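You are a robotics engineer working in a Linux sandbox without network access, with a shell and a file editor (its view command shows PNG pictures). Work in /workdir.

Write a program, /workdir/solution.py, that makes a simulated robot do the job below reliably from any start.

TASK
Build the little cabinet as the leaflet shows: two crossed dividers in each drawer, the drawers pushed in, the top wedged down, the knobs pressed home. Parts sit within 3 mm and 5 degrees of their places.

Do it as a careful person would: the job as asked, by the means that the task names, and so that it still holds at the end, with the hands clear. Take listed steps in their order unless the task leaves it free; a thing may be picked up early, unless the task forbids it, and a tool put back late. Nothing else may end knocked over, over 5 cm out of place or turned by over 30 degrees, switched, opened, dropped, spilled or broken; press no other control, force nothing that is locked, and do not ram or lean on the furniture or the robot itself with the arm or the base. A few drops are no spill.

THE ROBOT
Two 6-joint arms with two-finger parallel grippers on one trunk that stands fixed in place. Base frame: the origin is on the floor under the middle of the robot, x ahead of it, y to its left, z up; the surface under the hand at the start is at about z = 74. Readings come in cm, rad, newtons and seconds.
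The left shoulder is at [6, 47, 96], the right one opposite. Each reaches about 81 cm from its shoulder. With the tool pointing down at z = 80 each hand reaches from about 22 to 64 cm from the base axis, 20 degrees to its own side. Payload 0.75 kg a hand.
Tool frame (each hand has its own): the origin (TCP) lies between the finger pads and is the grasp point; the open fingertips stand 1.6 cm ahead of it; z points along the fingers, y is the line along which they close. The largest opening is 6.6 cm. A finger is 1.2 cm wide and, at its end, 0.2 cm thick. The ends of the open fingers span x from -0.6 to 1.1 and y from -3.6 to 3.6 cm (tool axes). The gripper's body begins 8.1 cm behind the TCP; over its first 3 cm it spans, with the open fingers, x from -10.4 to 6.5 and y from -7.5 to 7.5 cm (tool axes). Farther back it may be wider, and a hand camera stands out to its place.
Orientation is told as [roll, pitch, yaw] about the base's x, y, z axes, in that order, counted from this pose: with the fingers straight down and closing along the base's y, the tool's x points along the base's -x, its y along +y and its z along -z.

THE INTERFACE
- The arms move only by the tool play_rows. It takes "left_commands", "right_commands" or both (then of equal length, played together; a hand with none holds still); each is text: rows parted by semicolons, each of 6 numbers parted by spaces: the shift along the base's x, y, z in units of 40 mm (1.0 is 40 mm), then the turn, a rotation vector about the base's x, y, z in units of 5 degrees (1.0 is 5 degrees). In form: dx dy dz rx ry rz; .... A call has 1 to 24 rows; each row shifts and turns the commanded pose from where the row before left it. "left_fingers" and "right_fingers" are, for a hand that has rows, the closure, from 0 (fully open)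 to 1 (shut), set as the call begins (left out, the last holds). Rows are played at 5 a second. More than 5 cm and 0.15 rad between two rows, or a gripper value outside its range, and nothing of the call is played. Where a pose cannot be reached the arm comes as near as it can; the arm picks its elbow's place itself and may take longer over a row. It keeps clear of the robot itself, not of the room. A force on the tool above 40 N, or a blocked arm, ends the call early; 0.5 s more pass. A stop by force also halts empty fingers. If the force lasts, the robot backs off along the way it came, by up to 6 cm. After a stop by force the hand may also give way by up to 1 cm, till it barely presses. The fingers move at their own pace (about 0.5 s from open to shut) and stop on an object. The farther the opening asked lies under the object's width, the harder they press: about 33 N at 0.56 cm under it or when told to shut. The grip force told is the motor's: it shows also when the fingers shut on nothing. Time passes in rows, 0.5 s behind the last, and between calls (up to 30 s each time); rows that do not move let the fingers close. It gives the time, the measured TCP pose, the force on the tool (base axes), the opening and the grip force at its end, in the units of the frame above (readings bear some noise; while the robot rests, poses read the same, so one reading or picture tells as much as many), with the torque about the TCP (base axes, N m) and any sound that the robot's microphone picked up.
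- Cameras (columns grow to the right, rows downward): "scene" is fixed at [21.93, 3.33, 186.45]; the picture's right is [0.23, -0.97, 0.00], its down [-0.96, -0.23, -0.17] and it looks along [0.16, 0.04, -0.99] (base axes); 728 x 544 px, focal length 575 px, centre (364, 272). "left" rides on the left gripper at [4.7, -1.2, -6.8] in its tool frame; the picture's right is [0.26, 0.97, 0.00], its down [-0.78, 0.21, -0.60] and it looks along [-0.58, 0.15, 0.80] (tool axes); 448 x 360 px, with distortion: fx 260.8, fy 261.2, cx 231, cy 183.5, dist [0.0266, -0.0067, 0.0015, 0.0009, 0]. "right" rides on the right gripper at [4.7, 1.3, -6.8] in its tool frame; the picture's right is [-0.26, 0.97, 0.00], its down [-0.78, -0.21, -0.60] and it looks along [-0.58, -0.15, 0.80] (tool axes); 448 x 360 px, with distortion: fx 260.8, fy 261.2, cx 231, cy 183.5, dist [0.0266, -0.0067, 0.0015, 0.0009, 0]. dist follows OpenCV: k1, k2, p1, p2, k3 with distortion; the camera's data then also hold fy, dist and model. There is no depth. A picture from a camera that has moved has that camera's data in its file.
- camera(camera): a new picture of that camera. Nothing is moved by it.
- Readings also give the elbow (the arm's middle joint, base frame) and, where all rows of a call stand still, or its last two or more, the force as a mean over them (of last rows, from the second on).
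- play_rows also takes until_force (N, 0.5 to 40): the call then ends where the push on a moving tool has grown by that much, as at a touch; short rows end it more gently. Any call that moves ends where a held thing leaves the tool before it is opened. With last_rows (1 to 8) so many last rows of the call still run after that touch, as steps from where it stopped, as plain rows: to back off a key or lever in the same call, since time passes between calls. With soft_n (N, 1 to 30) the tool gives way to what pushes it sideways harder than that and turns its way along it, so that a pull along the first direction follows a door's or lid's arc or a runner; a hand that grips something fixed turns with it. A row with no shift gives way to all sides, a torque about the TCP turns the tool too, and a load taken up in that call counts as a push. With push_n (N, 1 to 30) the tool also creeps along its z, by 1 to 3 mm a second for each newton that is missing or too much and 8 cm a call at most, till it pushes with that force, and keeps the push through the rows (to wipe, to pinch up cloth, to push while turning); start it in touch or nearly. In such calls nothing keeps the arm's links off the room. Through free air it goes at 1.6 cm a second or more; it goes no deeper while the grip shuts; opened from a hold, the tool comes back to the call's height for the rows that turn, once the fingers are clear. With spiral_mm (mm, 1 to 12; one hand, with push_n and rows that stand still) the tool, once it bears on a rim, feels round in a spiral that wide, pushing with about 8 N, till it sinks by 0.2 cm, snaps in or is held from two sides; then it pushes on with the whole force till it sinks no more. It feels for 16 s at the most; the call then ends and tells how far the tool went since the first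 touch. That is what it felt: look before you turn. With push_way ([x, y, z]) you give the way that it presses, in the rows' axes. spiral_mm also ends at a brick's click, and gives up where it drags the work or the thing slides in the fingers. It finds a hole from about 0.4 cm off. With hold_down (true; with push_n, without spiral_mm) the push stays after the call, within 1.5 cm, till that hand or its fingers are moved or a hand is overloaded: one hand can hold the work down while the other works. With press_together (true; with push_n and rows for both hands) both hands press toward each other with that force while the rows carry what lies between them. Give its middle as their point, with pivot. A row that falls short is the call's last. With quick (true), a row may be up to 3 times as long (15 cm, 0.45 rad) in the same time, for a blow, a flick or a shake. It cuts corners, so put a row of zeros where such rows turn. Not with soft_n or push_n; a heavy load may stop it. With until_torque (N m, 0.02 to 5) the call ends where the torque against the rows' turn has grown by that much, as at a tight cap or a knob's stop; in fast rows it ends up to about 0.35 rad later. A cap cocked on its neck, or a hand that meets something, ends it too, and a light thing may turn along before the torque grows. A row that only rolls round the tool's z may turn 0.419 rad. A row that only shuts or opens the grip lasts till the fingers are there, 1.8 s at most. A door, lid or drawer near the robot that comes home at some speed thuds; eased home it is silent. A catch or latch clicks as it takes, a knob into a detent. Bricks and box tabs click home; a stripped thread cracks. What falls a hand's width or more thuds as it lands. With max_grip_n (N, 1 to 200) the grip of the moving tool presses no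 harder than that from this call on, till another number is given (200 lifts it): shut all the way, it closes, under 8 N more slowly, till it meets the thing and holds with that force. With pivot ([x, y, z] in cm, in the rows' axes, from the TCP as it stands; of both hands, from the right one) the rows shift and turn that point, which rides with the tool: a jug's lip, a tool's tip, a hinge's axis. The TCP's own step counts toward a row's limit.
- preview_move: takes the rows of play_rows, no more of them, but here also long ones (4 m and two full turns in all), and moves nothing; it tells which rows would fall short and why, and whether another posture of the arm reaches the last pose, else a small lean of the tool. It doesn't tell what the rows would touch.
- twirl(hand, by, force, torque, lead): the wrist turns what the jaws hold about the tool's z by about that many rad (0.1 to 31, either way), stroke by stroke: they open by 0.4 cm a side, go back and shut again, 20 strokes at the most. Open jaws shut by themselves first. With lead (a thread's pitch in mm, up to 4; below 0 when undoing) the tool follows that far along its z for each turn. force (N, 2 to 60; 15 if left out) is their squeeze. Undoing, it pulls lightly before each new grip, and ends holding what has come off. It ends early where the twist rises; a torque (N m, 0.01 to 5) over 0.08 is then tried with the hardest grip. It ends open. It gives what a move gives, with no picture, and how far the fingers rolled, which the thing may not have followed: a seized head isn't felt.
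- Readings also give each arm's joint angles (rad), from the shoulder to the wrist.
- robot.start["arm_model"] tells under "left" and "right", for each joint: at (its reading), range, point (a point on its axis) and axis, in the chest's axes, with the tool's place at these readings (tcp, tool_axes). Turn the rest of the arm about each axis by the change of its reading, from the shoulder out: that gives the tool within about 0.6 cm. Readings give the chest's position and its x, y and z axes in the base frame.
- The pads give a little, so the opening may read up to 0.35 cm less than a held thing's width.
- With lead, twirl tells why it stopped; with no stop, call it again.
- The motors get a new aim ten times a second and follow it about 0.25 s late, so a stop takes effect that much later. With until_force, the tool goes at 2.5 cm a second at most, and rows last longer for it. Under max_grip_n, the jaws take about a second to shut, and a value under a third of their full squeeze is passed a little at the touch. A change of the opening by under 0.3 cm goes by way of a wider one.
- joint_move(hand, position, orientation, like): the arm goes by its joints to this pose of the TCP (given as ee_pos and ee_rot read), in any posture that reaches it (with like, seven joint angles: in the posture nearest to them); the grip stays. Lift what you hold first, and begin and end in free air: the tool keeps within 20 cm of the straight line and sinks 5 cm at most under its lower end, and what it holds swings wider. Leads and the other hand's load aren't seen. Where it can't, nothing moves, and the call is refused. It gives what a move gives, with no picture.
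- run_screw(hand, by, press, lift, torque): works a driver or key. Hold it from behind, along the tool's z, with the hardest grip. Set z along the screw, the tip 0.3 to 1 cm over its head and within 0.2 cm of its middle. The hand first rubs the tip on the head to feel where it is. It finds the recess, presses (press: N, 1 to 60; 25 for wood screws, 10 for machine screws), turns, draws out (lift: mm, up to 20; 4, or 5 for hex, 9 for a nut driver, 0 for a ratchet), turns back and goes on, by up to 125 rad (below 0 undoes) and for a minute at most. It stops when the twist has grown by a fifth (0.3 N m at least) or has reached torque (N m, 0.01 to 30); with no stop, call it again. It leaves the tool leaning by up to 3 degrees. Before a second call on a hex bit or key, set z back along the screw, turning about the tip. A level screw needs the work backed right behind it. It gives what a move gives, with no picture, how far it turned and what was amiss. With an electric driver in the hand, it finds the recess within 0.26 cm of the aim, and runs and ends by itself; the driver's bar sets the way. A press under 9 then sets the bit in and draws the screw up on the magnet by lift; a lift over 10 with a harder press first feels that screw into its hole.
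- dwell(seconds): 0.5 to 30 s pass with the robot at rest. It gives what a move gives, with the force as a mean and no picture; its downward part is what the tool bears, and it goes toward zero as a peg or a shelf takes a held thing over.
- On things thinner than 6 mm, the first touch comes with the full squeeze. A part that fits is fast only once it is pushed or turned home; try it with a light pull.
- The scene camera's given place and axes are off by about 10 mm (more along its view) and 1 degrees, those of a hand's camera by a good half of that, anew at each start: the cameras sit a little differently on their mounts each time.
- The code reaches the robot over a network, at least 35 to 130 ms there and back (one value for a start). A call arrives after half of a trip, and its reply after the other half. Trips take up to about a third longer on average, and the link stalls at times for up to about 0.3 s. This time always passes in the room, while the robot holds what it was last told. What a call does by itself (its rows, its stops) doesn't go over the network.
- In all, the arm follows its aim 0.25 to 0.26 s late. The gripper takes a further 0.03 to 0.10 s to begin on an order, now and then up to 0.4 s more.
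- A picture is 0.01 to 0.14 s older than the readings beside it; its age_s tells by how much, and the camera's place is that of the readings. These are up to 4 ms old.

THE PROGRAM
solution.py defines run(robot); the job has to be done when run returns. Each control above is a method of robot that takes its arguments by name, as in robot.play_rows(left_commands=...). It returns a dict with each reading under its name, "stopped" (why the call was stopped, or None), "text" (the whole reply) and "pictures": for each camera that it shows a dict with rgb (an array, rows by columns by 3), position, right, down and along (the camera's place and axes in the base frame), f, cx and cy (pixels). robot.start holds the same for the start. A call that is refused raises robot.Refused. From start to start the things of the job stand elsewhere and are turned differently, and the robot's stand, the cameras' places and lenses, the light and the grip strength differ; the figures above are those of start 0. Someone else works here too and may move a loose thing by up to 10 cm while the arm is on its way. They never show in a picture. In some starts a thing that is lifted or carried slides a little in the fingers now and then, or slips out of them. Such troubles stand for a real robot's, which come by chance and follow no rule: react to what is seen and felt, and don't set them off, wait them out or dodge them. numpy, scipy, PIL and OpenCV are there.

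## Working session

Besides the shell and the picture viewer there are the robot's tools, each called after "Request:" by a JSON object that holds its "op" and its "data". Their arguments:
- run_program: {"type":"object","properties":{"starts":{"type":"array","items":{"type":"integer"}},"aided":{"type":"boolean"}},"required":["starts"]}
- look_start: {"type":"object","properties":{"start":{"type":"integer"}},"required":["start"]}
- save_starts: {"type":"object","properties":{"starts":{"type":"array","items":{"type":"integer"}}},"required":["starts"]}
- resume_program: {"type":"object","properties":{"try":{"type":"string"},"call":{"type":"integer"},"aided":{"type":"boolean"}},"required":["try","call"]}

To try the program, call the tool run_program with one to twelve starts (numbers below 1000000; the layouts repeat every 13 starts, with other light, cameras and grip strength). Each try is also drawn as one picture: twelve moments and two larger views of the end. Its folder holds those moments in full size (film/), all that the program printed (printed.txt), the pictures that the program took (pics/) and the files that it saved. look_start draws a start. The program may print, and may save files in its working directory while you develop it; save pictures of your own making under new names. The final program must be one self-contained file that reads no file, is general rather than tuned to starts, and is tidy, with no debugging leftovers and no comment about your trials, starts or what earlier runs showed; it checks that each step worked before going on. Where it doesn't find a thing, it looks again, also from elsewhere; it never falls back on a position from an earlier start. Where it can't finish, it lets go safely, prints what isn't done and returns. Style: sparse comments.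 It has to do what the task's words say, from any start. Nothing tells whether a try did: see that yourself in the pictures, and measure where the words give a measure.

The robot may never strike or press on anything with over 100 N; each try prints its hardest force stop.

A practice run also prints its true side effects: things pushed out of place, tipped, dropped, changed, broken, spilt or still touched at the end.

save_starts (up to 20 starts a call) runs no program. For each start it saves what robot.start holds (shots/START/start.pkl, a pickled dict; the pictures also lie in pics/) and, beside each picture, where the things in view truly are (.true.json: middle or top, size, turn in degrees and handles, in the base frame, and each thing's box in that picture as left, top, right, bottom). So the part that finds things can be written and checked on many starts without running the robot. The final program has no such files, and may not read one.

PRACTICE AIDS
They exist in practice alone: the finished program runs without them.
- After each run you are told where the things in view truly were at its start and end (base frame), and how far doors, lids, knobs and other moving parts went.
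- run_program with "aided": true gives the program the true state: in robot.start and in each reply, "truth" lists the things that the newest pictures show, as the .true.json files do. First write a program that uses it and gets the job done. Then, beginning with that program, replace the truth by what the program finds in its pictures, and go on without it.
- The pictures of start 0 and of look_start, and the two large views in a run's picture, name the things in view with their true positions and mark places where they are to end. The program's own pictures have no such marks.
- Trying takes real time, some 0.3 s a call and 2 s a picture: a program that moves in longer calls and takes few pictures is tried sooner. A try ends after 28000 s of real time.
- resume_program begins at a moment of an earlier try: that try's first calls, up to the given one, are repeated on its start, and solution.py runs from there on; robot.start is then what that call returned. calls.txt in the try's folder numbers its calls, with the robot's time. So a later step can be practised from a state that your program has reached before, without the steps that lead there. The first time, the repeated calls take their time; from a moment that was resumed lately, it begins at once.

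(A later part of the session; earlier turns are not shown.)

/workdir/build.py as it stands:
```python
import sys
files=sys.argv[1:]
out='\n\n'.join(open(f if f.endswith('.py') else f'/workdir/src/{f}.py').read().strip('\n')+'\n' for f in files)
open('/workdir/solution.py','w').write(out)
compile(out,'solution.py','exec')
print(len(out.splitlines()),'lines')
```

```bash
cd /workdir && ls && wc -l src/*.py *.py && cat mk.sh && cat src/a_geom.py src/b_kin.py
```

```text
build.py
dev.py
dims.py
mk.sh
mock.py
old
pics
runs
sheet.py
shots
show.py
solution.py
src
start0
t10.py
t11.py
t12.py
t13.py
t14.py
t15.py
t5.py
t6.py
t7.py
t8.py
t9.py
v
x1.py
x2.py
x_dev.py
   108 src/a_geom.py
    43 src/b_kin.py
   141 src/c_shape.py
    84 src/d_parts.py
   293 src/e_vision.py
   139 src/f_find.py
   150 src/g_arm.py
   267 src/h_bench.py
   183 src/i_survey.py
   178 src/j_plan.py
   195 src/k_hands.py
   100 src/l_job.py
     6 build.py
    58 dev.py
    30 dims.py
    70 mock.py
    13 sheet.py
     7 show.py
  1793 solution.py
    17 t10.py
    29 t11.py
    18 t12.py
    15 t13.py
     6 t14.py
     8 t15.py
    12 t5.py
    13 t6.py
    32 t7.py
    14 t8.py
    25 t9.py
    43 x1.py
     6 x2.py
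    92 x_dev.py
  4188 total
#!/bin/bash
cd /workdir; python3 build.py $(cd src; ls *.py | sed 's/.py//') "$@"
import itertools
import math

import cv2
import numpy as np
from scipy.sparse.csgraph import dijkstra
from scipy.spatial import ConvexHull

# Lengths are in cm and angles in rad. A pose is a 4 x 4 matrix.

EX, EY, EZ = np.eye(3)
DEG = math.pi / 180
TOOL_DOWN = np.diag([-1.0, 1.0, -1.0])


def vec(*values):
    return np.array(values, float)


def unit(v):
    return v / np.linalg.norm(v)


def norm(v):
    return float(np.linalg.norm(v))


def wrap(angle, period=2 * math.pi):
    return (angle + period / 2) % period - period / 2


def rot(rotvec):
    return cv2.Rodrigues(np.asarray(rotvec, float).reshape(3, 1))[0]


def skew(v):
    return np.cross(np.eye(3), v)


def rotvec(R):
    w = 0.5 * vec(R[2, 1] - R[1, 2], R[0, 2] - R[2, 0], R[1, 0] - R[0, 1])
    sin, cos = norm(w), 0.5 * (np.trace(R) - 1)
    if sin < 1e-7:
        return w if cos > 0 else cv2.Rodrigues(np.ascontiguousarray(R))[0].ravel()
    return w * math.atan2(sin, cos) / sin


def pose(p=(0, 0, 0), R=None):
    T = np.eye(4)
    T[:3, 3] = p
    if R is not None:
        T[:3, :3] = R
    return T


def flat(x, y, z, yaw=0.0):
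    return pose((x, y, z), rot(EZ * yaw))


def inv(T):
    return pose(-T[:3, :3].T @ T[:3, 3], T[:3, :3].T)


def apply(T, points):
    return np.asarray(points, float) @ T[:3, :3].T + T[:3, 3]


def yaw_of(T):
    return math.atan2(T[1, 0], T[0, 0])


def tilt_of(T):
    return math.acos(np.clip(T[2, 2], -1, 1))


def moved(T, shift=(0, 0, 0), turn=(0, 0, 0), about=None):
    """T turned about a point (its origin if none is given) and shifted, in base axes."""
    R = rot(turn)
    c = T[:3, 3] if about is None else np.asarray(about, float)
    return pose(c + R @ (T[:3, 3] - c) + shift, R @ T[:3, :3])


def backed(T, distance):
    return moved(T, -distance * T[:3, 2])


def between(A, B):
    """Shift and turn, in base axes, that lead from A to B."""
    return B[:3, 3] - A[:3, 3], rotvec(B[:3, :3] @ A[:3, :3].T)


def blend(A, B, share):
    shift, turn = between(A, B)
    return moved(A, shift * share, turn * share)


def from_rpy(rpy):
    return rot(EZ * rpy[2]) @ rot(EY * rpy[1]) @ rot(EX * rpy[0]) @ TOOL_DOWN


def to_rpy(R):
    M = R @ TOOL_DOWN
    return [math.atan2(M[2, 1], M[2, 2]), -math.asin(np.clip(M[2, 0], -1, 1)), math.atan2(M[1, 0], M[0, 0])]


def tool_axes(heading, lean=0.0, roll=0.0):
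    """Fingers down, then leant so that they point along the heading, then rolled about themselves."""
    return rot(EZ * heading) @ rot(-EY * lean) @ TOOL_DOWN @ rot(EZ * roll)
UPPER_ARM, UPPER_BEND, FOREARM, HAND_LENGTH = math.hypot(5.955, 30.0), math.atan2(5.955, 30.0), 30.0, 19.98
SHOULDER = {"left": vec(6, 47, 96), "right": vec(6, -47, 96)}
JOINT_LOW = vec(-1.9, -1.6, 0.52, -2.9, 0.16, -3.0)
JOINT_HIGH = vec(1.9, 1.17, 2.9, 2.9, 2.1, 3.0)


def forward(side, q):
    """Tool pose, and the point and axis of each joint."""
    R0 = rot(EZ * q[0])
    R1 = R0 @ rot(EY * (q[1] + UPPER_BEND))
    R2 = R0 @ rot(EY * (q[1] + q[2]))
    R3 = R2 @ rot(EZ * q[3])
    R4 = R3 @ rot(EY * q[4])
    shoulder = SHOULDER[side]
    elbow = shoulder + R1[:, 2] * UPPER_ARM
    wrist = elbow + R2[:, 2] * FOREARM
    T = pose(wrist + R4[:, 2] * HAND_LENGTH, R4 @ rot(EZ * q[5]))
    return (T, np.array([shoulder, shoulder, elbow, wrist, wrist, wrist]),
            np.array([EZ, R0[:, 1], R0[:, 1], R2[:, 2], R3[:, 1], R4[:, 2]]))


def span_of(side, T):
    """The way from the shoulder to the wrist."""
    return T[:3, 3] - HAND_LENGTH * T[:3, 2] - SHOULDER[side]


def inverse(side, T):
    """Joint angles with the elbow up and the wrist bent down."""
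    w = span_of(side, T)
    bend = math.acos(min(1.0, (w @ w - UPPER_ARM ** 2 - FOREARM ** 2) / (2 * UPPER_ARM * FOREARM)))
    q0 = math.atan2(w[1], w[0])
    q1 = (math.atan2(math.hypot(w[0], w[1]), w[2]) - UPPER_BEND
          - math.atan2(FOREARM * math.sin(bend), UPPER_ARM + FOREARM * math.cos(bend)))
    q2 = bend + UPPER_BEND
    M = (rot(EZ * q0) @ rot(EY * (q1 + q2))).T @ T[:3, :3]
    return vec(q0, q1, q2, math.atan2(M[1, 2], M[0, 2]), math.acos(max(-1.0, min(1.0, M[2, 2]))),
               math.atan2(M[2, 1], -M[2, 0]))


def jacobian(side, q):
    """Rows: shift of the TCP, then turn of the tool."""
    T, points, axes = forward(side, q)
    return np.vstack([np.cross(axes, T[:3, 3] - points).T, axes.T])
```

```bash
cd /workdir && cat src/c_shape.py src/d_parts.py
```

```text
def box_corners(xs, ys, zs):
    return np.array(list(itertools.product(xs, ys, zs)), float)


class Shape:
    """A rigid part: the edges that a camera can see, and the convex pieces that it fills."""

    def __init__(self, solids=(), cuts=(), lines=(), pieces=()):
        self.edges, self.pieces = list(lines), [np.array(p, float) for p in pieces]
        if len(solids):
            self._carve(np.array(solids, float).reshape(-1, 3, 2), np.array(cuts, float).reshape(-1, 3, 2))
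        self.ends = np.array([e[:2] for e in self.edges], float).reshape(-1, 2, 3)
        self.normals = np.array([e[2:4] for e in self.edges], float).reshape(-1, 2, 3)
        self.convex = np.array([e[4] for e in self.edges], bool)
        self.smooth = np.array([len(e) > 5 for e in self.edges], bool)
        faces = [np.unique(np.round(ConvexHull(p).equations, 5), axis=0) for p in self.pieces]
        most = max(len(f) for f in faces)
        self.faces = np.array([np.resize(f, (most, 4)) for f in faces])
        self.corners = np.concatenate(self.pieces)
        self.low, self.high = self.corners.min(0), self.corners.max(0)
        self.middle, self.radius = (self.low + self.high) / 2, norm(self.high - self.low) / 2
        self._skins = {}

    def _carve(self, solids, cuts):
        solids, cuts = np.sort(solids, 2), np.sort(cuts, 2)
        planes = [np.unique(np.round(np.concatenate([solids, cuts])[:, a], 6)) for a in range(3)]
        mid = np.stack(np.meshgrid(*[(p[1:] + p[:-1]) / 2 for p in planes], indexing="ij"), -1)
        full = np.zeros(mid.shape[:3], bool)
        for boxes, state in ((solids, True), (cuts, False)):
            for box in boxes:
                full[np.all((mid > box[:, 0]) & (mid < box[:, 1]), -1)] = state
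        for a, b, c in ((0, 1, 2), (1, 2, 0), (2, 0, 1)):
            grid = np.pad(full.transpose(a, b, c), ((0, 0), (1, 1), (1, 1)))
            for j, k in itertools.product(range(len(planes[b])), range(len(planes[c]))):
                around = [tuple(cells.ravel()) for cells in grid[:, j:j + 2, k:k + 2]]
                first = 0
                for cells, run in itertools.groupby(around):
                    last = first + len(list(run))
                    if sum(cells) in (1, 3):
                        convex = sum(cells) == 1
                        odd = cells.index(convex)
                        ends = np.zeros((2, 3))
                        ends[:, a], ends[:, b], ends[:, c] = planes[a][[first, last]], planes[b][j], planes[c][k]
                        out = 1 if convex else -1
                        self.edges.append((*ends, np.eye(3)[b] * out * (1 - 2 * (odd // 2)),
                                           np.eye(3)[c] * out * (1 - 2 * (odd % 2)), convex))
                    first = last
        left = full.copy()
        while left.any():
            low = np.argwhere(left)[0]
            high = low + 1
            for a in range(3):
                while high[a] < full.shape[a]:
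                    high[a] += 1
                    if not full[tuple(map(slice, low, high))].all():
                        high[a] -= 1
                        break
            left[tuple(map(slice, low, high))] = False
            self.pieces.append(box_corners(*[(planes[a][low[a]], planes[a][high[a]]) for a in range(3)]))

    def samples(self, eye, step):
        """Points and directions along the edges that face the eye, about `step` rad apart as seen from it."""
        facing = np.einsum("eij,ej->ei", self.normals, eye - self.ends[:, 0]) > 0
        shown = np.where(self.convex, facing.any(1), facing.all(1)) & ~(self.smooth & facing.all(1))
        a, b = self.ends[shown, 0], self.ends[shown, 1]
        ra, rb = np.linalg.norm(a - eye, axis=1), np.linalg.norm(b - eye, axis=1)
        angle = np.arccos(np.clip(np.sum((a - eye) * (b - eye), 1) / (ra * rb), -1, 1))
        total = np.floor(np.cumsum(angle / step) + 0.5).astype(int)
        count = np.diff(total, prepend=0)
        which = np.repeat(np.arange(len(a)), count)
        share = (np.arange(len(which)) - (total - count)[which] + 0.5) / count[which]
        share = share * ra[which] / (share * ra[which] + (1 - share) * rb[which])
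        way = (b - a)[which]
        outline = (facing[shown, 0] != facing[shown, 1])[which]
        return a[which] + way * share[:, None], way / np.linalg.norm(way, axis=1, keepdims=True), outline

    def hides(self, eye, points, margin=-0.006):
        """Which points lie behind or within the shape, grown by the margin."""
        ray = points - eye
        length = np.linalg.norm(ray, axis=1)
        ahead = np.clip(ray @ (self.middle - eye) / length, 0, length)
        near = np.linalg.norm(eye + ray * (ahead / length)[:, None] - self.middle, axis=1) < self.radius + 1
        hidden = np.zeros(len(points), bool)
        if near.any():
            outside = (self.faces[..., :3] @ eye + self.faces[..., 3] - margin)[..., None]
            rate = self.faces[..., :3] @ ray[near].T
            cross = -outside / np.where(np.abs(rate) < 1e-9, 1e-9, rate)
            enter = np.where(rate <= -1e-9, cross, -np.inf).max(1)
            leave = np.where(rate > -1e-9, cross, np.inf).min(1)
            hidden[near] = np.any((enter < leave) & (leave > 0) & (enter < 1 - 0.04 / length[near]), 0)
        return hidden

    def distance(self, points):
        """A lower bound of each point's distance; negative within."""
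        return (self.faces[..., :3] @ points.T + self.faces[..., 3:]).max(1).min(0)

    def skin(self, step):
        """Points spread over the surface."""
        if step not in self._skins:
            points = []
            for piece in self.pieces:
                for a, b, c in piece[ConvexHull(piece).simplices]:
                    n = max(1, math.ceil(1.5 * max(norm(a - b), norm(b - c), norm(a - c)) / step))
                    i, j = np.nonzero(np.add.outer(np.arange(n + 1), np.arange(n + 1)) <= n)
                    points.append((np.outer(i, a) + np.outer(j, b) + np.outer(n - i - j, c)) / n)
            points = np.concatenate([self.corners] + points)
            points = points[self.distance(points) > -0.01]
            cells = np.unique(np.round(points / step), axis=0, return_index=True)[1]
            self._skins[step] = np.concatenate([self.corners[ConvexHull(self.corners).vertices], points[cells]])
        return self._skins[step]


def convex_shape(points):
    points = np.array(points, float)
    hull = ConvexHull(points)
    lines = [(*points[np.delete(corners, k)], hull.equations[face, :3], hull.equations[other, :3], True)
             for face, corners in enumerate(hull.simplices) for k, other in enumerate(hull.neighbors[face])
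             if other > face and hull.equations[face, :3] @ hull.equations[other, :3] < 0.9999]
    return Shape(lines=lines, pieces=[points])


def turned_shape(profile, count=20):
    """A body turned about x, seen by its outline, from the (x, radius) corners of its profile as x rises."""
    turns = np.arange(count + 1) * 2 * math.pi / count
    rims, facets = ([vec(0, math.cos(t), math.sin(t)) for t in turns + lag] for lag in (0, math.pi / count))
    steps = np.diff(profile, axis=0)
    slopes = steps / np.linalg.norm(steps, axis=1, keepdims=True)

    def at(i, k):
        return EX * profile[i][0] + rims[k] * profile[i][1]

    def normal(i, k):
        return facets[k % count] * slopes[i][0] - EX * slopes[i][1]
    lines, pieces = [], []
    for i in range(1, len(profile) - 1):
        if slopes[i - 1][0] * slopes[i][1] < slopes[i - 1][1] * slopes[i][0]:
            lines += [(at(i, k), at(i, k + 1), normal(i - 1, k), normal(i, k), True, True) for k in range(count)]
    for i in np.nonzero(steps[:, 0] > 0)[0]:
        lines += [(at(i, k), at(i + 1, k), normal(i, k - 1), normal(i, k), True, True) for k in range(count)]
        pieces.append([at(j, k) for j in (i, i + 1) for k in range(count)])
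    return Shape(lines=lines, pieces=pieces)
# The kit. Every part's axes are those of the finished cabinet: x from front to back, y to the left, z up.

TABLE = 74.0
FOOT_HEIGHT, SIDE_Y, SIDE_HEIGHT, TENON_DEPTH, TENON_TOP = 2.2, 7.2, 13.0, 1.5, 16.6
RUNNER_TOPS = (0.0, 4.6, 9.2)
GROOVE_X = 4.7
TOP_THICKNESS = 1.2
PEG_LENGTH, HOLE_HEIGHT = 0.92, 1.9
DRAWER_HALF, DRAWER_HEIGHT, DRAWER_FLOOR, CROSSING_X = 4.85, 3.6, 0.55, 0.35


def mirrored(xs, ys, zs):
    return [(xs, ys, zs), (xs, (-ys[1], -ys[0]), zs)]


def peg_hole(middle, u, v, count=16):
    turn = np.arange(count + 1) * 2 * math.pi / count
    rim, out = middle + 0.47 * (np.outer(np.cos(turn), u) + np.outer(np.sin(turn), v)), np.cross(u, v)
    return [(a, b, out, out, True) for a, b in zip(rim, rim[1:])]


def side_shape(sign):
    """The left (+1) or right (-1) side, about the middle of the shoulder that stands on the foot."""
    def inward(a, b):
        return -sign * a, -sign * b
    board = (-0.6, 0.6)
    return Shape([((-5.6, 5.6), board, (0, SIDE_HEIGHT)), ((-3, 3), board, (-TENON_DEPTH, 0)),
                  ((-2, 2), board, (0, TENON_TOP))]
                 + [((-5.4, 4.3), inward(0.6, 1.3), (z - 0.8, z)) for z in RUNNER_TOPS[1:]],
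                 [((4.32, 5.06), inward(0.1, 1), (-1, 14)), ((-0.67, 0.67), (-1, 1), (14.1, 15.38))])


def drawer_shape():
    inside = (DRAWER_FLOOR, 4)
    return Shape([((-DRAWER_HALF, DRAWER_HALF), (-6.5, 6.5), (0, DRAWER_HEIGHT))],
                 [((-3.25, 3.95), (-5.6, 5.6), inside), ((-0.02, 0.72), (-5.9, 5.9), inside),
                  ((-3.55, 4.25), (-0.37, 0.37), inside)],
                 lines=peg_hole(vec(-DRAWER_HALF, 0, HOLE_HEIGHT), EZ, EY))


def finger_shape(sign):
    """One finger, about the place of its tip when the jaws are shut."""
    def at(x, y, z):
        return vec(x, sign * (y + 0.102 * (1.47 - z) + 0.016 * (x - 0.3)), z)
    inner = vec(0, -sign, -0.05)
    lines = [(at(-0.144, 0, 1.47), at(0.837, 0, 1.47), inner, inner, True),
             (at(-0.144, 0, 1.47), at(-2.253, 0, -4.5), inner, inner, True),
             (at(0.216, 0, -0.312), at(-1.1, 0, -4), inner, inner, True),
             (at(0.216, 0, -0.312), at(0.921, 0, -4), inner, inner, True),
             (at(0.834, 0.178, 1.47), at(1.54, 1.3, -2), EX, EX, True)]
    tip = [at(x, y, 1.47) for x in (-0.144, 0.837) for y in (0, 0.178)]
    waist = [at(x, y, -2.4) for x in (-1.51, 1.62) for y in (0, 1.42)]
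    root = [at(x, y, -7.6) for x in (-3.3, 2.3) for y in (0, 2.3)]
    return Shape(lines=lines, pieces=[tip + waist, waist + root])


FOOT = Shape([((-6.1, 6.1), (-9.8, 9.8), (-FOOT_HEIGHT, 0))], mirrored((-3.07, 3.07), (6.53, 7.87), (-1.7, 1)))
SIDES = {sign: side_shape(sign) for sign in (1, -1)}
BACK = Shape([((-0.3, 0.3), (-7, 7), (0, 12.9))])
TOP = Shape([((-6.1, 6.1), (-9.8, 9.8), (0, TOP_THICKNESS)), ((-0.8, 0.8), (-3.6, 3.6), (0, 4))],
            mirrored((-2.09, 2.09), (6.52, 7.88), (-1, 2)) + [((-1, 1), (-2.4, 2.4), (TOP_THICKNESS, 2.8))])
DRAWER = drawer_shape()
LONG_DIVIDER = Shape([((-0.3, 0.3), (-5.83, 5.83), (0, 3))], [((-1, 1), (-0.37, 0.37), (1.45, 4))])
SHORT_DIVIDER = Shape([((-0.3, 0.3), (-3.83, 3.83), (0, 3))], [((-1, 1), (-0.37, 0.37), (-1, 1.55))])
PANEL_RACK = Shape([((-8, 8), (-8, 8), (0, 2.2))])
DIVIDER_RACK = Shape([((-13, 13), (-6.75, 6.75), (0, 1.6))])
KNOB_BLOCK = Shape([((-6.5, 6.5), (-2, 2), (0, 1.6))],
                   lines=[line for x in (-4.5, 0, 4.5) for line in peg_hole(vec(x, 0, 1.6), EX, EY)])
WEDGE = convex_shape([(x, y, z) for x, z in ((-2.3, 0), (-2.3, 1.29), (2.17, 0.85), (2.3, 0.72), (2.3, 0))
                      for y in (-0.6, 0.6)])
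KNOB = turned_shape([(-1.85, 0), (-1.85, 1.1), (-0.85, 1.1), (-0.85, 0.45), (-0.42, 0.45), (-0.15, 0.74), (0, 0.74),
                     (0, 0.385), (PEG_LENGTH, 0.385), (PEG_LENGTH, 0)])
FINGERS = {sign: finger_shape(sign) for sign in (1, -1)}
PALM = Shape(pieces=[box_corners((-3.3, 1.9), (-7.5, 7.5), (-10.5, -7.6)), box_corners((-3.6, 1.6), (-3, 3), (-22, -10)),
                     box_corners((-10.4, -3), (-2.4, 2.4), (-15.5, -8.1)), box_corners((1.9, 6.5), (-2.6, 2.6), (-10, -6.4))])
LIMB = Shape([((-3, 3), (-3.5, 3.5), (-2, 32))])
STAND = Shape([((-20, 18), (-70, 70), (60, 83.5)), ((-30, -14), (-70, 70), (60, 150))]
              + mirrored((-4, 16.5), (36.5, 57.5), (60, 86)) + mirrored((-1, 13), (40, 54), (60, 100)))


def resting(shape, turn=(0, 0, 0)):
    """The pose in which a shape, so turned, rests on the table with its middle over the origin."""
    R = rot(turn)
    return pose(-(R @ shape.middle) * (1, 1, 0) + EZ * (TABLE - (shape.corners @ R[2]).min()), R)
```

```bash
cd /workdir && cat src/e_vision.py src/f_find.py
```

```text
DIRECTIONS = 12


def spread(shift, turn):
    """Covariance of a pose from the deviations of its shift and turn, in its own axes."""
    return np.diag(np.concatenate([np.broadcast_to(shift, 3), np.broadcast_to(turn, 3)]) ** 2 + 1e-8)


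def on_table(shift, turn):
    return spread((shift, shift, 0), (0, 0, turn))


def spread_about(T, shift, turn):
    """The same, with the deviations told at the pose T within the frame."""
    carry = np.kron(np.eye(2), T[:3, :3])
    carry[:3, 3:] = skew(T[:3, 3]) @ T[:3, :3]
    return carry @ spread(shift, turn) @ carry.T


class Frame:
    """A pose that rides on its parent, with the shape that stands there, if any."""

    def __init__(self, local, parent=None, shape=None, name=""):
        self.local, self.parent, self.shape, self.name = local, parent, shape, name

    @property
    def T(self):
        return self.local if self.parent is None else self.parent.T @ self.local

    @property
    def place(self):
        return self.T[:3, 3]

    def put(self, T, parent=None):
        self.local, self.parent = T if parent is None else inv(parent.T) @ T, parent

    @property
    def root(self):
        return self if self.parent is None else self.parent.root

    def rides_on(self, other):
        return self is other or (self.parent is not None and self.parent.rides_on(other))

    def nudge(self, twist):
        self.local = self.local @ pose(twist[:3], rot(twist[3:]))

    def twist_to(self, local):
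        step = inv(self.local) @ local
        return np.concatenate([step[:3, 3], rotvec(step[:3, :3])])


def given_pose(picture):
    u, _, v = np.linalg.svd(np.array([picture["right"], picture["down"], picture["along"]], float).T)
    return pose(picture["position"], u @ v)


def edge_maps(image):
    """For each direction, how much of an edge runs that way through each pixel."""
    gx, gy = (cv2.Sobel(image, cv2.CV_32F, *order) / 8 for order in ((1, 0), (0, 1)))
    xx, xy, yy = (cv2.GaussianBlur(cv2.transform(a * b, np.ones((1, 3))), (0, 0), 0.8)
                  for a, b in ((gx, gx), (gx, gy), (gy, gy)))
    maps = []
    for k in range(DIRECTIONS):
        c, s = math.cos(k * math.pi / DIRECTIONS), math.sin(k * math.pi / DIRECTIONS)
        across = np.maximum(xx * (s * s) - xy * (2 * s * c) + yy * (c * c), 0)
        edge = np.maximum(np.sqrt(across) - 1.5 * np.sqrt(np.maximum(xx + yy - across, 0)), 0) ** 2
        maps.append((255 * edge / (edge + 36)).astype(np.uint8))
    return maps


def widened(maps, blur):
    kernel = np.ones((2 * blur - 1,) * 2, np.uint8)
    return np.array([cv2.GaussianBlur(cv2.dilate(m, kernel), (0, 0), 0.6 * blur) for m in maps])


def direction_index(rise, run):
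    return np.round(np.arctan2(rise, run) * DIRECTIONS / math.pi).astype(int) % DIRECTIONS


class View:
    """A picture, the frame of its camera, and the robot's own parts that stand in the way."""

    def __init__(self, picture, frame, blockers=()):
        self.frame, self.blockers = frame, list(blockers)
        self.rgb = np.asarray(picture["rgb"])
        self.focal = vec(picture["f"], picture.get("fy") or picture["f"])
        self.centre = vec(picture["cx"], picture["cy"])
        self.dist = np.zeros(5) if picture.get("dist") is None else np.array(picture["dist"], float)
        self.size = vec(*self.rgb.shape[1::-1])
        self.image = cv2.GaussianBlur(self.rgb.astype(np.float32), (0, 0), 0.7)
        self.image *= 110 / max(50.0, float(np.percentile(self.image, 65)))
        self._maps = {}

    def lens(self, points):
        depth = np.maximum(points[..., 2], 0.1)
        x, y = points[..., 0] / depth, points[..., 1] / depth
        k1, k2, p1, p2, k3 = self.dist
        r2 = np.minimum(x * x + y * y, 2.0)
        gain = 1 + r2 * (k1 + r2 * (k2 + r2 * k3))
        return np.stack([x * gain + 2 * p1 * x * y + p2 * (r2 + 2 * x * x),
                         y * gain + p1 * (r2 + 2 * y * y) + 2 * p2 * x * y], -1) * self.focal + self.centre

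    def project(self, points):
        return self.lens(apply(inv(self.frame.T), points))

    def rays(self, pixels):
        K = np.array([[self.focal[0], 0, self.centre[0]], [0, self.focal[1], self.centre[1]], [0, 0, 1]])
        plain = cv2.undistortPoints(np.asarray(pixels, float).reshape(-1, 1, 2), K, self.dist).reshape(-1, 2)
        return np.column_stack([plain, np.ones(len(plain))]) @ self.frame.T[:3, :3].T

    def on_level(self, pixels, z):
        eye, rays = self.frame.place, self.rays(pixels)
        return eye + rays * ((z - eye[2]) / np.minimum(rays[:, 2], -1e-3))[:, None]

    def sees(self, points, things, margin=0.12):
        T = self.frame.T
        local = apply(inv(T), points)
        pixels = self.lens(local)
        seen = (local[:, 2] > 1) & np.all((pixels > 3) & (pixels < self.size - 4), 1)
        for group, grow in ((self.blockers, margin), (things, -0.006)):
            for thing in group:
                if seen.any():
                    back = inv(thing.T)
                    seen[seen] = ~thing.shape.hides(apply(back, T[:3, 3]), apply(back, points[seen]), grow)
        return seen

    def maps(self, blur):
        if blur not in self._maps:
            if 0 not in self._maps:
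                self._maps[0] = edge_maps(self.image)
            self._maps[blur] = widened(self._maps[0], blur)
        return self._maps[blur]

    def crossings(self, pixels, along, reach, keep=3):
        """Offsets and strengths of the strongest picture edges across each sample."""
        across = along[:, ::-1] * (-1, 1)
        steps = np.arange(-reach - 1, reach + 1.01, 0.5)
        profile = 0
        for k in (-1.5, 0, 1.5):
            grid = (pixels[:, None] + across[:, None] * steps[:, None] + along[:, None] * k).astype(np.float32)
            profile = profile + cv2.remap(self.image, grid[..., 0], grid[..., 1], cv2.INTER_LINEAR,
                                          borderMode=cv2.BORDER_REPLICATE) / 3
        slope = np.linalg.norm(profile[:, 2:] - profile[:, :-2], axis=2)
        before, here, after = slope[:, :-2], slope[:, 1:-1], slope[:, 2:]
        peaks = np.where((here >= after) & (here > before), here, 0)
        offsets = steps[2:-2] + 0.25 * (before - after) / np.minimum(before - 2 * here + after, -1e-6)
        best = np.argsort(-peaks, 1)[:, :keep]
        strength = np.take_along_axis(peaks, best, 1)
        return np.where(strength > 0, np.take_along_axis(offsets, best, 1), 99), strength


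class Outline:
    """Samples of the things' edges in one view, and how they move with the free frames."""

    def __init__(self, view, shown, things, free=(), step=5.0):
        self.view, self.shown = view, list(shown)
        T = view.frame.T
        points, ways, owner = [np.zeros((0, 3))], [np.zeros((0, 3))], [np.zeros(0, int)]
        for k, thing in enumerate(self.shown):
            M = thing.T
            p, w, _ = thing.shape.samples(apply(inv(M), T[:3, 3]), step / view.focal[0])
            points.append(apply(M, p)), ways.append(w @ M[:3, :3].T), owner.append(np.full(len(p), k))
        points, ways, owner = np.concatenate(points), np.concatenate(ways), np.concatenate(owner)
        seen = view.sees(points, things)
        points, ways, self.owner = points[seen], ways[seen], owner[seen]
        self.points, self.pixels = points, view.project(points)
        slopes = np.stack([view.project(points + 0.001 * axis) - self.pixels for axis in np.eye(3)], -1) / 0.001
        along = np.einsum("nij,nj->ni", slopes, ways)
        self.along = along / np.maximum(np.linalg.norm(along, axis=1, keepdims=True), 1e-9)
        self.motion = np.zeros((len(points), 2, 6 * len(free)))
        for k, frame in enumerate(free):
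            sense = np.array([t.rides_on(frame) for t in self.shown], float)[self.owner] - view.frame.rides_on(frame)
            M = frame.T
            turning = np.cross(M[:3, :3].T, (points - M[:3, 3])[:, None]).transpose(0, 2, 1)
            self.motion[:, :, 6 * k:6 * k + 6] = sense[:, None, None] * np.concatenate(
                [slopes @ M[:3, :3], slopes @ turning], 2)
        self.across = np.einsum("ni,nij->nj", self.along[:, ::-1] * (-1, 1), self.motion)

    def merit(self, twists, blur):
        """Summed edge evidence for each of many twists."""
        maps = self.view.maps(blur)
        way = direction_index(self.along[:, 1], self.along[:, 0])
        u = (twists @ self.motion[:, 0].T + self.pixels[:, 0] + 0.5).astype(int).clip(0, maps.shape[2] - 1)
        v = (twists @ self.motion[:, 1].T + self.pixels[:, 1] + 0.5).astype(int).clip(0, maps.shape[1] - 1)
        return maps[way, v, u].sum(1) / 255


class Fit:
    """Moves the free frames, within their joint prior, till the shown things' edges match the views."""

    def __init__(self, views, shown, things, free, prior, step=5.0):
        self.views, self.shown, self.things, self.step = views, list(shown), list(things), step
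        self.free, self.prior = list(free), prior
        self.origin = self.state()
        self.weight = np.linalg.inv(self.prior)
        self.covariance, self.support, self.score = self.prior, {}, 0.0

    def outlines(self, step):
        found = [Outline(view, self.shown, self.things, self.free, step) for view in self.views]
        return [o for o in found if len(o.pixels)]

    def pull(self):
        return np.concatenate([frame.twist_to(local) for frame, local in zip(self.free, self.origin)])

    def state(self):
        return [frame.local for frame in self.free]

    def restore(self, state=None):
        for frame, local in zip(self.free, state or self.origin):
            frame.local = local

    def step_by(self, twist):
        for k, frame in enumerate(self.free):
            frame.nudge(twist[6 * k:6 * k + 6])

    def refine(self, reaches=(5, 3, 2)):
        for reach in reaches:
            outlines = self.outlines(self.step)
            if not outlines:
                self.support, self.score = {}, 0.0
                return self
            found = [o.view.crossings(o.pixels, o.along, reach) for o in outlines]
            offsets, strength = (np.concatenate(part) for part in zip(*found))
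            trust = np.clip((strength - 1.5) / 9, 0, 1) * (0.3 + 0.7 * strength / (strength[:, :1] + 1e-6))
            J = np.concatenate([o.across for o in outlines])
            pull, twist, rows = self.pull(), np.zeros(J.shape[1]), np.arange(len(J))
            for scale in np.geomspace(0.7 * reach, max(0.5, 0.2 * reach), 6):
                weights = trust / (1 + ((offsets - (J @ twist)[:, None]) / scale) ** 2) ** 2
                pick = weights.argmax(1)
                w = 0.5 * weights[rows, pick]
                H = J.T @ (J * w[:, None]) + self.weight
                twist = np.linalg.solve(H, J.T @ (w * offsets[rows, pick]) + self.weight @ pull)
            self.step_by(twist)
        self.covariance = np.linalg.inv(H)
        hit = (np.clip((strength - 1.5) / 5, 0, 1) * np.exp(-0.5 * ((offsets - (J @ twist)[:, None]) / 0.7) ** 2)).max(1)
        owner = np.concatenate([o.owner for o in outlines])
        self.support = {t: (float(hit[owner == k].mean()), int(np.sum(owner == k)))
                        for k, t in enumerate(self.shown) if np.any(owner == k)}
        pull = self.pull()
        self.score = float(np.sum(hit - 0.25) - 0.5 * pull @ self.weight @ pull)
        return self

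    def doubt(self):
        """By how many pixels the edges of the least certain thing may be off."""
        worst = 0.0
        for o in self.outlines(2 * self.step):
            variance = np.sum((o.across @ self.prior) * o.across, 1)
            worst = max(worst, np.max(np.bincount(o.owner, variance) / np.maximum(np.bincount(o.owner), 1)))
        return math.sqrt(worst)

    def guesses(self, count, tries):
        """Twists, drawn from the prior and bred, under which many edges match."""
        outlines = self.outlines(1.7 * self.step)
        if not outlines:
            return []
        J = np.concatenate([o.across for o in outlines])
        root = np.linalg.cholesky(self.prior)
        seen = J @ root
        doubt = math.sqrt(np.mean(np.sum(seen ** 2, 1)))
        gains, axes = np.linalg.eigh(seen.T @ seen / len(J))
        gains = np.sqrt(np.maximum(gains, 1e-12))
        rng = np.random.default_rng(0)
        flock = rng.normal(size=(tries, len(root))) * (gains > 0.3) * 1.3
        for blur in [b for b in (6, 4) if b < doubt] + [2, 1]:
            for _ in range(2):
                merit = sum(o.merit(flock @ (root @ axes).T, blur) for o in outlines) - 0.3 * np.sum(flock ** 2, 1)
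                leaders, order = [], np.argsort(-merit)
                while len(order) and len(leaders) < 24:
                    leaders.append(flock[order[0]])
                    order = order[np.linalg.norm((flock[order] - leaders[-1]) * gains, axis=1) > blur + 0.5]
                noise = np.minimum(0.5 * blur / gains, 0.5) * (gains > 0.3)
                flock = np.concatenate([leaders, np.repeat(leaders, 40, 0) + rng.normal(
                    size=(40 * len(leaders), len(root))) * noise])
        return [root @ axes @ leader for leader in leaders[:count]]

    def search(self, count=3, tries=2500):
        start, results = self.state(), []
        for twist in [np.zeros(len(self.prior))] + self.guesses(count, tries):
            self.restore(start)
            self.step_by(twist)
            self.refine((4, 2))
            results.append((self.score, self.state()))
        self.restore(max(results, key=lambda result: result[0])[1])
        return self.refine((3, 2))

    def match(self, thing, least=8):
        """Share of the thing's visible edges that were found."""
        share, count = self.support.get(thing, (0.0, 0))
        return share if count >= least else 0.0

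    def overall(self, least=12):
        total = sum(count for _, count in self.support.values())
        return sum(share * count for share, count in self.support.values()) / total if total >= least else 0.0
CELL = 0.25
FIELD_X, FIELD_Y = np.arange(8, 92, CELL), np.arange(-68, 72, CELL)
FIELD = np.stack(np.meshgrid(FIELD_X, FIELD_Y, indexing="ij"), -1)
RIM = 44


def from_above(view, z):
    """The picture redrawn on the field's grid at one height, and where it has anything to show."""
    local = apply(inv(view.frame.T), np.dstack([FIELD, np.full(FIELD.shape[:2], z)]))
    pixels = view.lens(local).astype(np.float32)
    shown = (local[..., 2] > 1) & np.all((pixels > 2) & (pixels < view.size - 3), -1)
    return cv2.remap(view.image, pixels[..., 0], pixels[..., 1], cv2.INTER_LINEAR,
                     borderMode=cv2.BORDER_REPLICATE), shown


def cells_of(points):
    return (np.asarray(points)[..., :2] - FIELD[0, 0]) / CELL


def paint(mask, points):
    hull = cv2.convexHull(np.round(cells_of(points)[:, ::-1].clip(-2000, 2000)).astype(np.int32))
    cv2.fillConvexPoly(mask, hull, 1)


def covered(view, things, z):
    """The cells at one height that the things hide from the view."""
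    mask, eye = np.zeros(FIELD.shape[:2], np.uint8), view.frame.place
    for thing in things:
        for piece in thing.shape.pieces:
            rays = apply(thing.T, piece) - eye
            paint(mask, eye + rays * ((z - eye[2]) / np.minimum(rays[:, 2], -0.5))[:, None])
    return mask


def disc(radius):
    size = 2 * round(radius / CELL) + 1
    return cv2.getStructuringElement(cv2.MORPH_ELLIPSE, (size, size))


def peaks(score, count, apart):
    score = score.astype(np.float32)
    for _ in range(count):
        i, j = np.unravel_index(score.argmax(), score.shape)
        yield i, j, float(score[i, j])
        cv2.circle(score, (int(j), int(i)), int(apart), -1e9, -1)


def level_edges(members, count=90):
    """Samples of the upper, level edges of an assembly, and their directions, by height."""
    ends = np.concatenate([apply(m.T, m.shape.ends[m.shape.convex & np.any(
        m.shape.normals @ m.T[2, :3] > 0.9, 1)]) for m in members])
    lengths = np.linalg.norm(ends[:, 1] - ends[:, 0], axis=1)
    marks = (np.arange(count) + 0.5) * lengths.sum() / count
    which = np.searchsorted(np.cumsum(lengths), marks)
    ways = (ends[:, 1] - ends[:, 0])[which] / lengths[which, None]
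    points = ends[which, 1] - ways * (np.cumsum(lengths)[which] - marks)[:, None]
    levels = np.round(points[:, 2] * 2)
    return {points[levels == z, 2].mean(): (points[levels == z, :2], ways[levels == z, :2])
            for z in np.unique(levels) if np.sum(levels == z) > 5}


def flat_places(view, members, yaws, count, known=()):
    """Shifts and turns on the table under which an assembly, posed about the origin, matches the picture best."""
    rows, columns = (n - 2 * RIM for n in FIELD.shape[:2])
    sums = np.zeros((len(yaws), (rows + 1) // 2, (columns + 1) // 2), np.uint16)
    for level, (points, ways) in level_edges(members).items():
        maps = widened(edge_maps(from_above(view, level)[0]), 2)
        maps[:, cv2.dilate(covered(view, list(known) + view.blockers, level), disc(0.5)) > 0] = 60
        for total, yaw in zip(sums, yaws):
            R = rot(EZ * yaw)[:2, :2]
            cells = np.round(points @ R.T / CELL).astype(int).clip(-RIM, RIM) + RIM
            for (i, j), k in zip(cells, direction_index(*(ways @ R.T).T)):
                total += maps[k, i:i + rows:2, j:j + columns:2]
    return [flat(*FIELD[RIM + 2 * i, RIM + 2 * j], 0, yaws[sums[:, i, j].argmax()])
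            for i, j, _ in peaks(sums.max(0), count, 5)]


def unlike_table(image, free):
    """How much redder each cell is than the table, and how bright it is beside the table round it."""
    red, green = image[..., 0], image[..., 1]
    hue = cv2.GaussianBlur((red - green) / (red + green + 8), (0, 0), 0.6)
    middle = free & (np.abs(FIELD[..., 0] - 52) < 22) & (np.abs(FIELD[..., 1] - 5) < 48)
    off = hue - np.percentile(hue[middle if middle.sum() > 500 else free], 35)
    table = (free & (off < 0.03)).astype(np.float32)
    around = cv2.blur(green * table, (41, 41)) + 0.01 * np.median(green[table > 0])
    return off, green * (cv2.blur(table, (41, 41)) + 0.01) / around


def largest(mask):
    count, labels, stats, _ = cv2.connectedComponentsWithStats(mask.astype(np.uint8))
    return labels == (1 + stats[1:, cv2.CC_STAT_AREA].argmax() if count > 1 else 1)


def table_and_leaflet(view, things):
    """The cells of the table that things can lie on, and a prism round the leaflet."""
    image, shown = from_above(view, TABLE)
    taken = cv2.dilate(covered(view, things, TABLE), disc(1)) > 0
    free = shown & ~taken & (cv2.dilate(covered(view, view.blockers, TABLE), disc(3)) == 0)
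    off, _ = unlike_table(image, free)
    plain = cv2.morphologyEx((free & (off < 0.035)).astype(np.uint8), cv2.MORPH_OPEN, disc(0.75))
    table, leaflet = np.zeros_like(plain), np.zeros_like(plain)
    paint(table, FIELD[largest(cv2.morphologyEx(plain | taken, cv2.MORPH_CLOSE, disc(1.5)))])
    other = table & free & (plain == 0) & (FIELD[..., 0] > 58)
    outline = FIELD[largest(cv2.morphologyEx(other, cv2.MORPH_OPEN, disc(2.5)))]
    if len(outline) < 1500:
        return table > 0, None
    corners = cv2.approxPolyDP(cv2.convexHull(outline.astype(np.float32)), 1.2, True)[:, 0]
    paint(leaflet, corners)
    return (table > 0) & (cv2.dilate(leaflet, disc(1.5)) == 0), Shape(
        pieces=[[(x + 0.25 * rise, y, TABLE + rise) for x, y in corners for rise in (0, 30)]])


def dark_spots(view, things, table):
    """Small dark parts on the table, the plainest first: the place of each, and its yaw if it is long."""
    level, half = TABLE + 1.3, 14
    image, shown = from_above(view, level)
    hidden = cv2.morphologyEx(cv2.dilate(covered(view, things, level), disc(0.25)), cv2.MORPH_CLOSE, disc(1))
    hidden |= cv2.dilate(covered(view, view.blockers, level), disc(2))
    free = shown & (cv2.erode(table.astype(np.uint8), disc(1)) > 0) & (hidden == 0)
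    if free.sum() < 500:
        return []
    off, light = unlike_table(image, free)
    dark = np.pad(np.clip((off - 0.02) / 0.04, 0, 1) * np.clip((0.8 - light) / 0.2, 0, 1) * free, 3 * half)
    grid = np.mgrid[-half:half + 1, -half:half + 1] * CELL
    yaws, edges = [None], [np.hypot(*grid) - 1.05]
    for yaw in np.arange(12) * math.pi / 12:
        along, across = np.tensordot(rot(EZ * yaw)[:2, :2].T, grid, 1)
        yaws.append(yaw), edges.append(np.maximum(np.abs(along) - 2.2, np.abs(across) - 0.6))
    kernels = [((e < 0) / np.sum(e < 0) - 0.7 * (np.abs(e - 0.9) < 0.35) / np.sum(np.abs(e - 0.9) < 0.35))
               .astype(np.float32) for e in edges]
    dark, spots = dark.astype(np.float32), []
    for i, j, _ in peaks(cv2.blur(dark, (5, 5)), 16, 6):
        window = dark[max(i - 2 * half, 0):i + 2 * half + 1, max(j - 2 * half, 0):j + 2 * half + 1]
        scores = np.array([cv2.matchTemplate(window, kernel, cv2.TM_CCORR) for kernel in kernels])
        k, di, dj = np.unravel_index(scores.argmax(), scores.shape)
        if scores.max() > 0.3:
            window[di:di + 2 * half + 1, dj:dj + 2 * half + 1] *= edges[k] > 0.45
            spots.append((scores.max(), FIELD[0, 0] + CELL * vec(i + di - 4 * half, j + dj - 4 * half), yaws[k]))
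    return [(place, yaw) for _, place, yaw in sorted(spots, key=lambda spot: -spot[0])]
```

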